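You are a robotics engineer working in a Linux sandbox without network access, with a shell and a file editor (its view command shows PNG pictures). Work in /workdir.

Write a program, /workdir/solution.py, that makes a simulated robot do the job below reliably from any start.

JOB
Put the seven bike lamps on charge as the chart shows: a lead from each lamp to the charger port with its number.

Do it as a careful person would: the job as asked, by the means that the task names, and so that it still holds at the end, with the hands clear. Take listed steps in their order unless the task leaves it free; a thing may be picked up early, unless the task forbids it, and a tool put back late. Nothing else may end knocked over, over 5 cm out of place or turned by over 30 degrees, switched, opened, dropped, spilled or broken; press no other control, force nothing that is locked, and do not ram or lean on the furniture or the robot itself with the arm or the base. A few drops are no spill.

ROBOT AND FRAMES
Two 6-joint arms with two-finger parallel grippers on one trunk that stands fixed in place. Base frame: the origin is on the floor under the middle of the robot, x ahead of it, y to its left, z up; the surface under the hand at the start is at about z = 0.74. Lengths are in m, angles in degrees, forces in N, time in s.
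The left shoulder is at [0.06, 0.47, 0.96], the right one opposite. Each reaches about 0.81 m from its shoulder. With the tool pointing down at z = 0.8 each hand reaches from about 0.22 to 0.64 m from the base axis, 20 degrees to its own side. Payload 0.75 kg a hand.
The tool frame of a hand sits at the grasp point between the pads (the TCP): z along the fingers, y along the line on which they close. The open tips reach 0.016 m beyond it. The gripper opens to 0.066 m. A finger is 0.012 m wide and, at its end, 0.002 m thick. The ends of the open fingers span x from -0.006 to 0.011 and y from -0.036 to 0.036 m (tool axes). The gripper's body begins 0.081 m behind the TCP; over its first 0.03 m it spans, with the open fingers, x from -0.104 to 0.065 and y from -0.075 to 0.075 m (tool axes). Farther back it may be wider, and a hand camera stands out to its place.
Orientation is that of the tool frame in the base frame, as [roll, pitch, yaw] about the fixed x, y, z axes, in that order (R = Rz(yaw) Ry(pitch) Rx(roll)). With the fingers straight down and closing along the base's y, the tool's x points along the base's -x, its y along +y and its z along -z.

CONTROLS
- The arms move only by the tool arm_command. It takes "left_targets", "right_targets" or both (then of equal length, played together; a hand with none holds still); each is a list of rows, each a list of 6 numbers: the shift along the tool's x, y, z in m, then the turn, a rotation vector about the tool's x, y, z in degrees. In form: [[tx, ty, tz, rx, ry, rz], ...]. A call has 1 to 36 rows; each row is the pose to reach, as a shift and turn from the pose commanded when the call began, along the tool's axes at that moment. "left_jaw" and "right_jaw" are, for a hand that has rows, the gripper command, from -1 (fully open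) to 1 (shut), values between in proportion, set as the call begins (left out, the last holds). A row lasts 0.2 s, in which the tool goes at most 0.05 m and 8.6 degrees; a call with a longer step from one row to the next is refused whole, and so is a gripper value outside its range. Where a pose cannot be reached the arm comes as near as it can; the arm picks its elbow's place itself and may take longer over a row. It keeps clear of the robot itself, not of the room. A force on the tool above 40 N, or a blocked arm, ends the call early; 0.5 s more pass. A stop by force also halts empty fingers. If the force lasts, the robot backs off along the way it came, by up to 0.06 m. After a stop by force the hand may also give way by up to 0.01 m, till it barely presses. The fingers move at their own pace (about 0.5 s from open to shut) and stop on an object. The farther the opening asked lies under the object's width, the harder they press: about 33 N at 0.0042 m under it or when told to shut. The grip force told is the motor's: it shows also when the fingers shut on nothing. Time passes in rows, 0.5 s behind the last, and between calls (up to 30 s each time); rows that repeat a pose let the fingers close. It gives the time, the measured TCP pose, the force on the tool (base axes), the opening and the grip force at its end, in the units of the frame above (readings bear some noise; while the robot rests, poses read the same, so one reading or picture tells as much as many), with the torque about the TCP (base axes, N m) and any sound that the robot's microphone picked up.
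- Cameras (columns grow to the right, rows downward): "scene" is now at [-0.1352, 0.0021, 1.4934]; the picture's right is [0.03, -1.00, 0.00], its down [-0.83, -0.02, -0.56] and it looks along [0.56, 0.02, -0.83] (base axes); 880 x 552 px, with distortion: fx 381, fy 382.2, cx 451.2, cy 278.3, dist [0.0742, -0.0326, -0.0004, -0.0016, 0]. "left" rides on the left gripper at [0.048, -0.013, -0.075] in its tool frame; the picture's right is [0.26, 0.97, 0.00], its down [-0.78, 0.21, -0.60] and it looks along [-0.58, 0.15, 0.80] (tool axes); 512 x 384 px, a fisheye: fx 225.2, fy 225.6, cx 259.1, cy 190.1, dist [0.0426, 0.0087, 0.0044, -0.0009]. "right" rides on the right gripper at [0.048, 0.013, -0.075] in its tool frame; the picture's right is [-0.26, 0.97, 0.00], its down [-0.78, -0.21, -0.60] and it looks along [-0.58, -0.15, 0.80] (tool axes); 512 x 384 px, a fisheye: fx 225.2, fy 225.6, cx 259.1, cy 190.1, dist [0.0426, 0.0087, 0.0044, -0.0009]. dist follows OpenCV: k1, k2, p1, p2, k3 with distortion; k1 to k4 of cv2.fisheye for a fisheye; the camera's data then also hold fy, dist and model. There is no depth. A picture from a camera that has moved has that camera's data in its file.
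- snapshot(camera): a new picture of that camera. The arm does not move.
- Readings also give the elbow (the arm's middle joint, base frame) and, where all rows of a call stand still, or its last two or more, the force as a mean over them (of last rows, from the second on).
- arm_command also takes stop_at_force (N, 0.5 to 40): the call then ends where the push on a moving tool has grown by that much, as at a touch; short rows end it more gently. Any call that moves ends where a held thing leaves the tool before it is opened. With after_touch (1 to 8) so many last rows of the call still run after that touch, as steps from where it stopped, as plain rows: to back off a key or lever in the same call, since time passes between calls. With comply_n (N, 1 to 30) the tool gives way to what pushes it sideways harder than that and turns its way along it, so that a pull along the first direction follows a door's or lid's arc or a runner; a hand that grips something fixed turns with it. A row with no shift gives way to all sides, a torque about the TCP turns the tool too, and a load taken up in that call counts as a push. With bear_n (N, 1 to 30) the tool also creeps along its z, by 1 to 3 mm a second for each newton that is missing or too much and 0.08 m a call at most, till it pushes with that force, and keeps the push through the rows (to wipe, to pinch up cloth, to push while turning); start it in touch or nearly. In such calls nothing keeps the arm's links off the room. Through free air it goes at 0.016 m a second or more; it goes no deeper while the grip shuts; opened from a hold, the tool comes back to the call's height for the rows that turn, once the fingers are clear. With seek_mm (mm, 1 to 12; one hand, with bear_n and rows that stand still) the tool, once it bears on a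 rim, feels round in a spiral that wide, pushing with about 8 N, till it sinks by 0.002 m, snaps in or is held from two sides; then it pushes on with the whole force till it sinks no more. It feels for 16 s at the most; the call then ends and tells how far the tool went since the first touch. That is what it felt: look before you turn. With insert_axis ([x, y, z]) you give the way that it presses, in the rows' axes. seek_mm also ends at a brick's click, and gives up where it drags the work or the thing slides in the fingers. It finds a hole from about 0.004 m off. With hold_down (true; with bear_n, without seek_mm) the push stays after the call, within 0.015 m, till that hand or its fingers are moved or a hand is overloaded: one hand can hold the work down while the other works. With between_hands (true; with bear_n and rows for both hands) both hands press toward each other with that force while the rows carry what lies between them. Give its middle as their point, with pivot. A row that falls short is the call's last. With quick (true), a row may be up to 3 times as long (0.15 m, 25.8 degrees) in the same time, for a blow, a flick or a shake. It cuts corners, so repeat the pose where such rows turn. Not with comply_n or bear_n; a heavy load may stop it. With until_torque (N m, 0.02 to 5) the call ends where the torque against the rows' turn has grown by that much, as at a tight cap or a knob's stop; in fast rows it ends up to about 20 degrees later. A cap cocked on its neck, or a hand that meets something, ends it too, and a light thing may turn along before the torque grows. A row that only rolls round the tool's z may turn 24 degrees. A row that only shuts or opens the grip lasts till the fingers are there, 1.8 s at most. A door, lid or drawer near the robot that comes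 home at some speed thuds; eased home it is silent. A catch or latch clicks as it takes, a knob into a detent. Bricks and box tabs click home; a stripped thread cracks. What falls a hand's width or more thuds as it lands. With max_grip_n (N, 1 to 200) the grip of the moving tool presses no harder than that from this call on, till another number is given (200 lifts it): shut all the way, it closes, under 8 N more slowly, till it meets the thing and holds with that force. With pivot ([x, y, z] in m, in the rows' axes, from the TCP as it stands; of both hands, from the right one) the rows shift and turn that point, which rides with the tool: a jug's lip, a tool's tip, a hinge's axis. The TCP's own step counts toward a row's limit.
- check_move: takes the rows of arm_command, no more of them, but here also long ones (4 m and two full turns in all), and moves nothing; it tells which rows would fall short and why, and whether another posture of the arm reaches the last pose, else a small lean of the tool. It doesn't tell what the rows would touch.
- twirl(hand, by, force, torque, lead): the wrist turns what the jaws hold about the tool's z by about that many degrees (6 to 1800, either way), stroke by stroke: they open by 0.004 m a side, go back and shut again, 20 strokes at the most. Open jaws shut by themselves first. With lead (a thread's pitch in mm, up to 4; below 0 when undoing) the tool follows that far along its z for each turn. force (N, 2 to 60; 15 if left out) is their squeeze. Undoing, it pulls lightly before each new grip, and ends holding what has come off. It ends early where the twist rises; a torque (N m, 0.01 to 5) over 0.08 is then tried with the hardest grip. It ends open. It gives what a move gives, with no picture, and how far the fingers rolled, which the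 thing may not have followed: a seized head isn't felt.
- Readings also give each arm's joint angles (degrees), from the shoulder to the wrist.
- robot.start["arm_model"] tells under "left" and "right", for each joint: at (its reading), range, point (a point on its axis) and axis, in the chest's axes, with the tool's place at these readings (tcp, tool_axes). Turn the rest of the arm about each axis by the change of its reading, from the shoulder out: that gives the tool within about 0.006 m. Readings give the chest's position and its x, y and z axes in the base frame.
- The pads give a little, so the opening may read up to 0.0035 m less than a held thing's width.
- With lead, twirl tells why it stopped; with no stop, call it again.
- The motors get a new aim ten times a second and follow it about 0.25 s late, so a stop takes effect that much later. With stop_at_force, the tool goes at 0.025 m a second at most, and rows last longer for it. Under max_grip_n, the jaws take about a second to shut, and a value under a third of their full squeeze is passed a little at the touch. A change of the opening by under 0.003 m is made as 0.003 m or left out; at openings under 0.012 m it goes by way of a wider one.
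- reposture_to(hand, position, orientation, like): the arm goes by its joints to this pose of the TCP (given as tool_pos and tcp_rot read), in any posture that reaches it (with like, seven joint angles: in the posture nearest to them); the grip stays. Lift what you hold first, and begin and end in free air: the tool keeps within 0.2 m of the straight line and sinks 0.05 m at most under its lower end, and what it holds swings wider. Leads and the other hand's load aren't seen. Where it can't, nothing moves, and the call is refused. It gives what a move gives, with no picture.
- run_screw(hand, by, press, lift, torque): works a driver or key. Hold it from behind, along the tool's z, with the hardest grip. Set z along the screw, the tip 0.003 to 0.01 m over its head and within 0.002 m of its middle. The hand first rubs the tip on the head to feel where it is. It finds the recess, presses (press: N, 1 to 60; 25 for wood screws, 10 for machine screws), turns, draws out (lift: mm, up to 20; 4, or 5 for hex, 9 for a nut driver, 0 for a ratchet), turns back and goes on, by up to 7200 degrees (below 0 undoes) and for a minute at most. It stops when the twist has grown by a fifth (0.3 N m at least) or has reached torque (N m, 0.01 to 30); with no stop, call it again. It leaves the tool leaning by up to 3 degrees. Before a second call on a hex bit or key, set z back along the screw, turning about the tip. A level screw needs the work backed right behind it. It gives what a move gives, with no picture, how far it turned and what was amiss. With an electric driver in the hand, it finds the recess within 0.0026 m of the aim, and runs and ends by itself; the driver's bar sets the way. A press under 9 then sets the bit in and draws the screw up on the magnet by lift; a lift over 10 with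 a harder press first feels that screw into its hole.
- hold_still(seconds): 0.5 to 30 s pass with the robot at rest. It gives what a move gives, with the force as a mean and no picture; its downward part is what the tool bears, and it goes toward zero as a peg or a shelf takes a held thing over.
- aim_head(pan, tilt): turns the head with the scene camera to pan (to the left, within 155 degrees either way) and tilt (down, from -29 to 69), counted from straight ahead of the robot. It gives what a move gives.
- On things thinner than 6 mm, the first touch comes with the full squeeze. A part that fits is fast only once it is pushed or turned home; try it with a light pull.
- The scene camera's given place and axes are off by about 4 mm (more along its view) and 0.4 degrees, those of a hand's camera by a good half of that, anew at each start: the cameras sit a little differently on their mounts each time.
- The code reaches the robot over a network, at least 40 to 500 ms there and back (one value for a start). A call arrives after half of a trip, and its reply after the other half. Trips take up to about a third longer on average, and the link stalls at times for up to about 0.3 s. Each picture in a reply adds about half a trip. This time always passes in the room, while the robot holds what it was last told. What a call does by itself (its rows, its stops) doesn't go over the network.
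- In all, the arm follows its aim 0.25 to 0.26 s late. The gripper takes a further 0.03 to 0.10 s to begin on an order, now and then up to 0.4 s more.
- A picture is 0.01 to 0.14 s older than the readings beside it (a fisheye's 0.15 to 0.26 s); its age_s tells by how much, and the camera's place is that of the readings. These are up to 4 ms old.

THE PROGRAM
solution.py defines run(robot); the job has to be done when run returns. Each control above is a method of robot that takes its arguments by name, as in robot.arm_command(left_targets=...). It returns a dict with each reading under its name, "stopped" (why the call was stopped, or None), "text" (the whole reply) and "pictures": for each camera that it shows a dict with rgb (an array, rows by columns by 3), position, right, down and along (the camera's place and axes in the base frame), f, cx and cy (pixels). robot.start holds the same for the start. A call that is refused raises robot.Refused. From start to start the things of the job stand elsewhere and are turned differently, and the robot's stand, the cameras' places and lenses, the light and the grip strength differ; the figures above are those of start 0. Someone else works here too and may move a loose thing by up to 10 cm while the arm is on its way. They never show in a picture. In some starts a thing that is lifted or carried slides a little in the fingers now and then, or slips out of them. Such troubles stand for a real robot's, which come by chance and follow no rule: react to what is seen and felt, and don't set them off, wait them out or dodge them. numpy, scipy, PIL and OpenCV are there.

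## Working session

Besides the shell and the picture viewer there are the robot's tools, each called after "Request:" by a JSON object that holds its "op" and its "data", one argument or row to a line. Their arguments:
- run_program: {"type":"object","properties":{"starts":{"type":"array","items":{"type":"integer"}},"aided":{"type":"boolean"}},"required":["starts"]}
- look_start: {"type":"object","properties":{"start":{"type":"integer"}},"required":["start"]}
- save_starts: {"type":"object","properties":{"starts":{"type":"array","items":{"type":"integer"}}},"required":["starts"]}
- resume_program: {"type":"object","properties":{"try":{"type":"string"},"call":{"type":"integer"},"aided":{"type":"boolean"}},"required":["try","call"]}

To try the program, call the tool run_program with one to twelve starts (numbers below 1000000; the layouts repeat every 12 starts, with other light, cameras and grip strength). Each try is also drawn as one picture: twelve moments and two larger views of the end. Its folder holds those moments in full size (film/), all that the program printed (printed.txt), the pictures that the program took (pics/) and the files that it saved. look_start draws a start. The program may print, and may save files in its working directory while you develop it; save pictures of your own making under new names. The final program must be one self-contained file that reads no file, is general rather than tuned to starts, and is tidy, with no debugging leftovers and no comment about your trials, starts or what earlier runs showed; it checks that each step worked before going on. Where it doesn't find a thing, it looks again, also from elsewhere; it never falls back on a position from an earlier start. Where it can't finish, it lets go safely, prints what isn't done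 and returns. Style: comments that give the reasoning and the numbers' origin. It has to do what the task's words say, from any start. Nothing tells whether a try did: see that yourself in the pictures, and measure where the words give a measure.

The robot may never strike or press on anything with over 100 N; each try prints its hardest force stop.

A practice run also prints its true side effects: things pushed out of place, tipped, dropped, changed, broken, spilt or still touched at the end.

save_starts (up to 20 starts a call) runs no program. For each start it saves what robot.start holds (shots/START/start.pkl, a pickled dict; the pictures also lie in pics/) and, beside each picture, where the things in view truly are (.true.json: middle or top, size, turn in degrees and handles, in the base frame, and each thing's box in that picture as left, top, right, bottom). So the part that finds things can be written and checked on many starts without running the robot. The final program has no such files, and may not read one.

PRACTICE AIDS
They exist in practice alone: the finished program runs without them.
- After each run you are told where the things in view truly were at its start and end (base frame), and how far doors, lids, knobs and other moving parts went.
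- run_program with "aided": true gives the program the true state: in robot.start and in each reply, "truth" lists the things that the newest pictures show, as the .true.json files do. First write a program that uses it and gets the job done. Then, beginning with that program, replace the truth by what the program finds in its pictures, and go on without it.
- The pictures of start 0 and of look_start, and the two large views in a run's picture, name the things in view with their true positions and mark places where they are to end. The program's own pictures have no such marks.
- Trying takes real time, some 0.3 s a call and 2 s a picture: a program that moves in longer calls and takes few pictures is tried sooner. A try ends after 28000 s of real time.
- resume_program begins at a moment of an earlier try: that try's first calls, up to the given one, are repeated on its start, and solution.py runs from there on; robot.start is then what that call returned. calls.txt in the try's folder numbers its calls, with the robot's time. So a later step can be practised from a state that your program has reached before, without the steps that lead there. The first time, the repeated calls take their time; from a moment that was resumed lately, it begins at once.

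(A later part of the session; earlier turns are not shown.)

View /tmp/a.png

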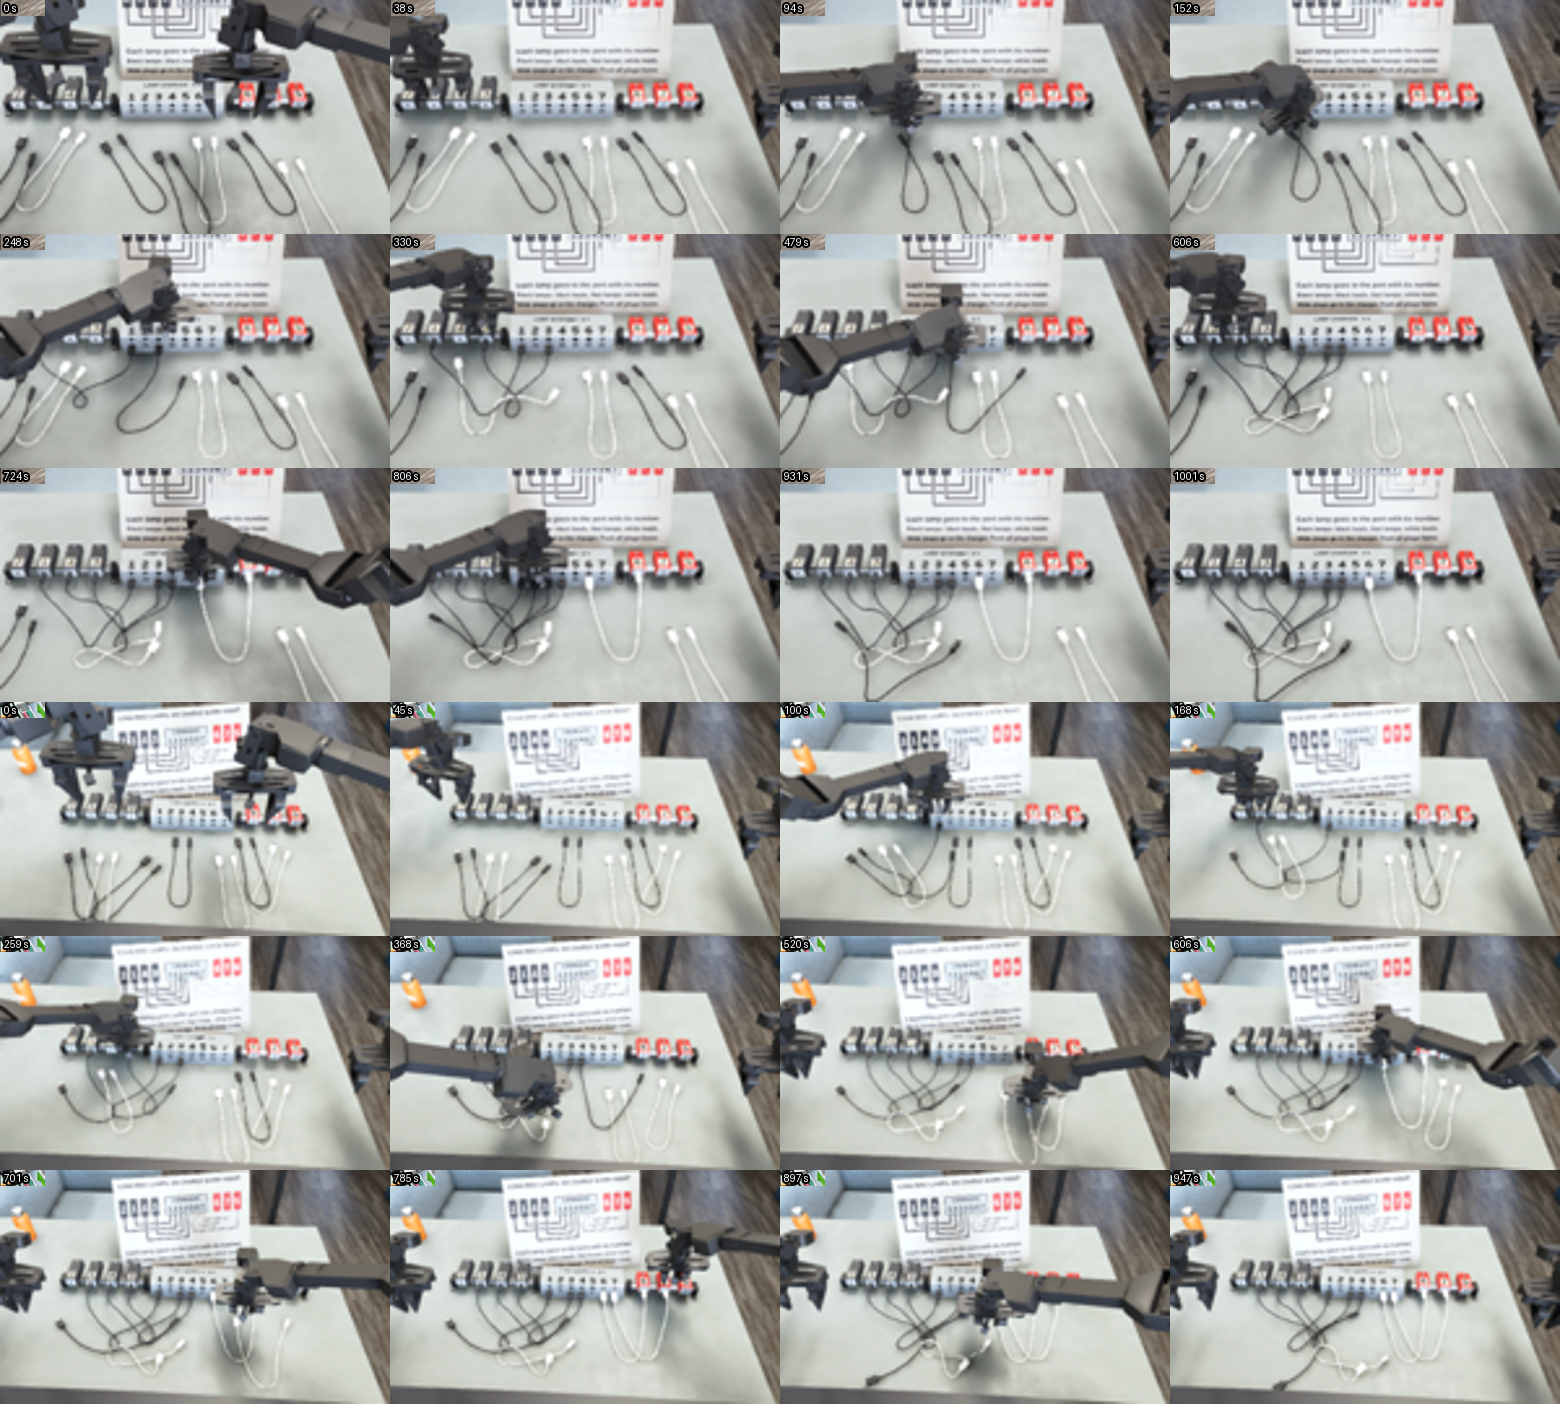

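```bash
cd /workdir; ls; ls runs | tail -30; wc -l src/*.py
```

```text
__pycache__
ba.py
blob.py
build.sh
core.py
dev.py
exp.py
exp2.py
exp3.py
films.py
fitarm.py
fuzz.py
lib.py
mont.py
pics
runs
shots
solution.py
src
src_012
start0
summ.py
t1.py
t2.py
t3.py
t4.py
t5.py
t6.py
t7.py
t8.py
010_start30
010_start31
011_start24
011_start26
012_start24
012_start29
013_start10
013_start11
013_start12
013_start13
013_start14
013_start15
013_start16
013_start17
013_start18
013_start19
013_start8
013_start9
014_start36
014_start37
014_start38
014_start39
014_start40
014_start41
014_start42
014_start43
014_start44
014_start45
014_start46
014_start47
  129 src/1_geometry.py
   90 src/2_outlines.py
   90 src/3_station.py
  149 src/4_plugs.py
  112 src/5_model.py
  121 src/6_hand.py
   67 src/7_track.py
  581 src/8_job.py
 1339 total
```

```bash
cd /workdir; cat src/1_geometry.py src/6_hand.py src/7_track.py
```

```text
import collections
import copy
import functools
import itertools
import re
import types
import numpy as np
import cv2
from scipy.optimize import least_squares, linear_sum_assignment
from scipy.spatial.transform import Rotation

import sys; sys.path.insert(0, '/workdir'); import dev; log = dev.log  #DEV
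N = dev.start_number(); LIMIT = 5700  #DEV
VAR = dict(high=(0.085, 0.16)[N % 2], w=((0.5, 0.4), (0.15, 1.0))[N // 2 % 2], pre=N // 4 % 3 == 1)  #DEV
MM = 1e-3
TABLE = 0.74

# ---------------------------------------------------------------- geometry
def turn(axis, degrees):
    c, s = np.cos(np.radians(degrees)), np.sin(np.radians(degrees))
    return np.array({'x': [[1, 0, 0], [0, c, -s], [0, s, c]],
                     'y': [[c, 0, s], [0, 1, 0], [-s, 0, c]],
                     'z': [[c, -s, 0], [s, c, 0], [0, 0, 1]]}[axis])

def from_rotvec(degrees):
    return cv2.Rodrigues(np.radians(np.asarray(degrees, float)))[0]

def to_rotvec(R):
    return Rotation.from_matrix(R).as_rotvec(degrees=True)

def attitude(heading, lean):
    return turn('z', heading) @ turn('y', -lean) @ np.diag([-1.0, 1.0, -1.0])

def between(poses, step, degrees):
    """Poses along the straight legs through `poses` (the first left out), no farther apart than given."""
    for (pa, Ra), (pb, Rb) in zip(poses, poses[1:]):
        swing = to_rotvec(Ra.T @ Rb)
        n = int(max(1, np.ceil(np.linalg.norm(pb - pa) / step), np.ceil(np.linalg.norm(swing) / degrees)))
        for i in range(1, n + 1):
            yield pa + (pb - pa) * i / n, Ra @ from_rotvec(swing * i / n)

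def heading_vector(heading):
    return turn('z', heading)[:, 0]

def wrap(degrees):
    return (degrees + 180.0) % 360.0 - 180.0

UP = np.array([0.0, 0.0, 1.0])
SHOULDER = {'left': np.array([0.06, 0.47, 0.96]), 'right': np.array([0.06, -0.47, 0.96])}
UPPER_ARM, CRANK, FOREARM, WRIST = 0.306, 11.31, 0.300, 0.200

def forward(side, q):
    base = turn('z', q[0])
    elbow = SHOULDER[side] + base @ turn('y', q[1] + CRANK)[:, 2] * UPPER_ARM
    fore = base @ turn('y', q[1] + q[2])
    R = fore @ turn('z', q[3]) @ turn('y', q[4]) @ turn('z', q[5])
    return elbow + fore[:, 2] * FOREARM + R[:, 2] * WRIST, R

def inverse(side, p, R):
    w = p - R[:, 2] * WRIST - SHOULDER[side]
    azimuth = np.degrees(np.arctan2(w[1], w[0]))
    e = np.arccos(np.clip((w @ w - UPPER_ARM ** 2 - FOREARM ** 2) / (2 * UPPER_ARM * FOREARM), -1, 1))
    s = np.arctan2(np.hypot(w[0], w[1]), w[2]) - np.arctan2(FOREARM * np.sin(e), UPPER_ARM + FOREARM * np.cos(e))
    e, s = np.degrees(e), np.degrees(s)
    M = (turn('z', azimuth) @ turn('y', s + e)).T @ R
    wrist = np.degrees([np.arctan2(M[1, 2], M[0, 2]), np.arccos(np.clip(M[2, 2], -1, 1)), np.arctan2(M[2, 1], -M[2, 0])])
    return np.r_[azimuth, s - CRANK, e + CRANK, wrist]

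class Camera:
    def __init__(self, picture):
        self.rgb = picture['rgb']
        self.grey = self.rgb.astype(np.float32).mean(2)
        self.shade = {False: cv2.GaussianBlur(self.grey, (0, 0), 0.6), True: -cv2.GaussianBlur(self.rgb.min(2).astype(np.float32), (0, 0), 0.6)}
        self.brightest = np.percentile(-self.shade[True], 99.9)
        self.clear = np.ones_like(self.grey)
        self.p = np.array(picture['position'], float)
        u, _, vt = np.linalg.svd(np.array([picture['right'], picture['down'], picture['along']], float).T)
        self.R = u @ vt
        self.f = np.array([picture['f'], picture['fy']])
        self.c = np.array([picture['cx'], picture['cy']])
        self.k = np.array(picture['dist'], float)
        self.fisheye = picture['model'] == 'fisheye'

    def placed(self, p, R):
        other = copy.copy(self)
        other.p, other.R = p, R
        return other

    def _lens(self, X):
        k = self.k
        if self.fisheye:
            r = np.hypot(X[..., 0], X[..., 1]) + 1e-12
            t = np.arctan2(r, X[..., 2])
            t2 = t * t
            gain = t * (1 + t2 * (k[0] + t2 * (k[1] + t2 * (k[2] + t2 * k[3])))) / r
            return X[..., :2] * gain[..., None] * self.f + self.c
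        x, y = X[..., 0] / X[..., 2], X[..., 1] / X[..., 2]
        r2 = np.minimum(x * x + y * y, 2.2)
        gain = 1 + r2 * (k[0] + r2 * (k[1] + r2 * k[4]))
        return np.stack([x * gain + 2 * k[2] * x * y + k[3] * (r2 + 2 * x * x),
                         y * gain + k[2] * (r2 + 2 * y * y) + 2 * k[3] * x * y], -1) * self.f + self.c

    def project(self, P):
        return self._lens((np.asarray(P, float) - self.p) @ self.R)

    def rays(self, uv):
        uv = np.asarray(uv, float)
        m, k = (uv - self.c) / self.f, self.k
        if self.fisheye:
            d = np.linalg.norm(m, axis=-1) + 1e-12
            t = d
            for _ in range(10):
                t2 = t * t
                t = d / (1 + t2 * (k[0] + t2 * (k[1] + t2 * (k[2] + t2 * k[3]))))
            v = np.concatenate([m * (np.sin(t) / d)[..., None], np.cos(t)[..., None]], -1)
        else:
            v = np.concatenate([m, np.ones_like(m[..., :1])], -1)
            for _ in range(10):
                v[..., :2] += (uv - self._lens(v)) / self.f
        return v @ self.R.T

    def on_plane(self, uv, point, normal):
        v = self.rays(uv)
        return self.p + v * (((point - self.p) @ normal) / (v @ normal))[..., None]

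    def sample(self, P, image=None, outside=0):
        uv = self.project(P).astype(np.float32)
        return cv2.remap(self.grey if image is None else image, uv[..., 0], uv[..., 1], cv2.INTER_LINEAR, borderValue=outside)

# ---------------------------------------------------------------- one arm
HEEL, TOE = np.array([8.1, 0, 16.3]) * MM, np.array([-1.8, 0, 16.0]) * MM
OPEN = 0.066

class Hand:
    GIVE = np.array([0.75, 0.19, 0.11, 0.9, 0.5, 4.0])

    def __init__(self, robot, side):
        self.robot, self.side, self.sign = robot, side, 1 if side == 'left' else -1
        self.model = ArmModel(side, robot.start)
        self.reply = robot.start
        self.aim = read_pose(robot.start, side)
        self.sag = np.array([0, -0.3, 0, 0, 0, 0.0])
        self.drag = np.array([0.13, 0.7, 0.4, 0.25, 0.3, 0.25])
        self.parked = self.snapped = False

    def joints(self):
        return inverse(self.side, *read_pose(self.reply, self.side))

    def pose(self):
        return self.model.tool(self.joints())

    def gap(self):
        return self.reply[self.side + '_finger_gap']

    def strain(self, p, R):
        """0 for an easy pose, growing toward a stretched arm or a straight wrist; infinite out of reach."""
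        q = self.model.joints_for(p, R)
        elbow, heading = q[2] - CRANK, np.degrees(np.arctan2(-R[0, 1], R[1, 1]))
        if not (20 < elbow < 150 and q[1] < 76 and 14 < q[4] < 100 and abs(q[3]) < 100 and abs(q[5]) < 168 and abs(q[0] - heading - q[5]) < 120):
            return np.inf
        return (max(50 - elbow, 0) / 14) ** 2 + (max(30 - q[4], 0) / 8) ** 2

    def send(self, aims, gap=None, **options):
        """Command poses as the motors read them; overlong steps and calls are split."""
        if gap is not None:
            options[self.side + '_jaw'] = float(1 - 2 * gap / OPEN)
        aims, before = list(between([self.aim] + list(aims), 0.048, 8.2)), self.joints()
        for first in range(0, len(aims), 36):
            p0, R0 = self.aim
            rows = [np.r_[R0.T @ (p - p0), to_rotvec(R0.T @ R)].tolist() for p, R in aims[first:first + 36]]
            self.reply = self.robot.arm_command(**{self.side + '_targets': rows}, **options)
            self.aim = aims[first + len(rows) - 1]
            for sound in re.findall('snap|pop', str(self.reply.get('heard'))):
                self.snapped = sound == 'snap'
            if 'heard' in self.reply: log('   HEARD', self.reply['heard'])  #DEV
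            if self.reply['stopped']:
                log('   STOP', self.side, self.reply['stopped'][:110])  #DEV
                self.aim = read_pose(self.reply, self.side)
                break
        self.parked = False
        self.model.moved(0.98 * np.exp(-np.abs(self.joints() - before).max() / 25))
        return self.reply

    def move(self, *poses, step=0.035, free=True, **options):
        """Go through true poses, aiming past each by what the joints' friction and sag will hold back."""
        q = self.joints()
        lag, way, aims = inverse(self.side, *self.aim) - q, np.zeros(6), []
        for p, R in between([self.pose(), *poses], step, 6.5):
            goal = self.model.joints_for(p, R)
            moves = np.abs(goal - q) > 0.03
            way = np.where(moves, np.sign(goal - q), way)
            lag = np.where(moves, self.sag + way * self.drag, lag)
            q = np.where(moves, goal, q)
            aims.append(forward(self.side, q + lag))
        self.send(aims + aims[-1:], **options)
        if free and not self.reply['stopped']:
            miss = np.clip(q - self.joints(), -0.6, 0.6) * (way != 0)
            self.sag += 0.4 * miss
            self.drag = np.maximum(self.drag + 0.15 * miss * way, 0.05)
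        return not self.reply['stopped']

    def creep(self, shift):
        """A slow, straight step that keeps the joints' lag as it is."""
        p, R = self.aim
        self.send(between([(p, R), (p + shift, R)], 1.2 * MM, 1))

    def grip(self, gap):
        self.send([self.aim] * 3, gap=gap)

    def seek(self, inward):
        """Bear on the socket's face, feel round for the hole and push; ends with the arm unloaded."""
        self.send([self.aim] * 3, bear_n=12, seek_mm=3, insert_axis=(self.pose()[1].T @ inward).tolist())
        if not self.reply['stopped']:
            p, R = self.aim
            self.send([(p + k * 3 * MM * inward, R) for k in (1, 2, 3)], stop_at_force=0.5)
            if not self.reply['stopped']:
                log('   NO RESYNC')  #DEV
                self.aim = self.aim[0] + 0.013 * inward, R

    def press(self, point, force, travel, rock=False):
        """Push `point` (tool axes) with `force` (N, base axes) over `travel`, by aiming past it by each joint's give."""
        q = self.joints()
        def at(q):
            p, R = self.model.tool(q)
            return p + R @ point
        levers = np.stack([(at(q + d) - at(q)) / np.radians(0.01) for d in np.eye(6) * 0.01])
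        p, R = forward(self.side, q)
        go = inverse(self.side, p + travel, R) - q
        way = np.sign(go) * (np.abs(go) > 0.02 * np.abs(go).max())
        start, goal = inverse(self.side, *self.aim), q + go + self.sag + way * self.drag + self.GIVE * (levers @ force)
        rows = [start + (goal - start) * k / 4 for k in range(1, 5)]
        for joint in np.eye(6)[[1, 2] if rock else []]:
            more = joint * way * self.GIVE * 2.5
            rows += [goal + more] * 2 + [goal - more - 2 * joint * way * self.drag] * 2 + [goal]
        self.send([forward(self.side, row) for row in rows + [goal]])

    def park(self):
        if not self.parked:
            p, R = self.pose()
            self.move((np.r_[p[:2], max(p[2], TABLE + 0.12)], R), (np.array([0.32, self.sign * 0.38, TABLE + 0.19]), attitude(0, 0)), step=0.045)
            self.parked = True

    def look(self, station, skip=(), least=1):
        """A picture, placed by the arm's model after that has learnt from the station's marks in it."""
        raw = Camera(self.robot.snapshot(camera=self.side)['pictures'][self.side])
        q = self.model.joints_of(raw)
        raw.clear = open_view(raw.placed(*self.model.mount()), self.gap())
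        self.marks = self.model.register(raw, q, station, skip, least)
        return self.model.camera(raw, q)

# ---------------------------------------------------------------- which plug is which
class Plug:
    def __init__(self, kind, place):
        self.kind, self.place = kind, place
        self.partner = self.socket = None
        self.dragged = self.snapped = self.seated = False
        self.misses = 0

def apart(a, b):
    """How far a plug has moved between two places; a turn counts by what it moves its ends."""
    return np.linalg.norm(a[:2] - b[:2]) + 0.02 * np.radians(abs(wrap(a[2] - b[2])))

def doubt(credit):
    return 25 * max(0.78 - credit, 0)

def pair_up(found):
    """The leads as they were laid out, each with its two plugs side by side: [(wide, lamp end)], and whether all are sure."""
    leads, sure = [], True
    for wide, end, count in ((BLACK_WIDE, ROUND, 4), (WHITE_WIDE, SMALL, 3)):
        wides, ends = (sorted((one for one in found if one[0] is kind), key=lambda one: -one[2])[:count + 2] for kind in (wide, end))
        cost = np.array([[apart(a[1], b[1]) / 0.015 + doubt(a[2]) + doubt(b[2]) for b in ends] for a in wides]).reshape(len(wides), len(ends))
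        pairs = sorted(zip(*linear_sum_assignment(cost.clip(max=25))), key=lambda pair: cost[pair])[:count]
        sure &= len(pairs) == count and all(cost[pair] < 7 for pair in pairs)
        for i, j in pairs:
            a, b = Plug(*wides[i][:2]), Plug(*ends[j][:2])
            a.partner, b.partner = b, a
            leads.append((a, b))
    return leads, sure

def in_view(camera, plug):
    p, R = lying(plug.kind, plug.place)
    ends = p + np.outer([-0.03, 0, 0.025], R[:, 0])
    return np.linalg.norm((p - camera.p)[:2]) < 0.8 * (camera.p[2] - TABLE) and camera.sample(ends[None], camera.clear).min() > 0.5

def identify(plugs, found, cameras):
    """The likeliest match of the plugs on the table to those seen: {plug: (place, credit)}."""
    matched = {}
    for kind in KINDS:
        mine, seen = [plug for plug in plugs if plug.kind is kind], [one for one in found if one[0] is kind]
        cost = np.full((len(mine), len(seen) + len(mine)), 1e3)
        for i, plug in enumerate(mine):
            for j, (_, place, credit) in enumerate(seen):
                d = apart(plug.place, place)
                moved = 1 + 1.2 * np.log1p(d / 0.01) + d / 0.1 if plug.dragged else 2 * np.log1p(d / 0.004) + d / 0.05
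                cost[i, j] = moved + doubt(credit) - np.clip(50 * (credit - 0.62), 0, 10)
            cost[i, len(seen) + i] = 9 if any(in_view(camera, plug) for camera in cameras) else 1.5
        matched.update({mine[i]: seen[j][1:] for i, j in zip(*linear_sum_assignment(cost)) if j < len(seen)})
    return matched

def plan(leads, lamps):
    """The leads in the order to take them, each with its lamp; `lamps` holds (white, y of the lamp, y of its port)."""
    def cost(lead, lamp, others):
        _, lamp_y, port_y = lamps[lamp]
        wide_y, end_y = (plug.place[1] for plug in lead)
        def count(ys, margin):
            return sum((1 + (plug.kind.white == lead[0].kind.white)) * np.clip(min(plug.place[1] - min(ys), max(ys) - plug.place[1]) / margin + 0.5, 0, 1)
                       for other in others for plug in other)
        return VAR['w'][0] * count((lamp_y, port_y), 0.04) + VAR['w'][1] * count((lamp_y, port_y, wide_y, end_y), 0.04) \
            + 6 * min(abs(wide_y - port_y), abs(end_y - lamp_y), 0.15) + abs(wide_y - port_y) + abs(end_y - lamp_y)

    @functools.cache
    def best(leads, left):
        ways = [(cost(lead, lamp, leads - {lead}), (lead, lamp), best(leads - {lead}, left - {lamp}))
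                for lead in leads for lamp in left if lamps[lamp][0] == lead[0].kind.white]
        return min(((now + later, [step] + steps) for now, step, (later, steps) in ways), key=lambda way: way[0], default=(0, []))
    return best(frozenset(leads), frozenset(lamps))[1]
```

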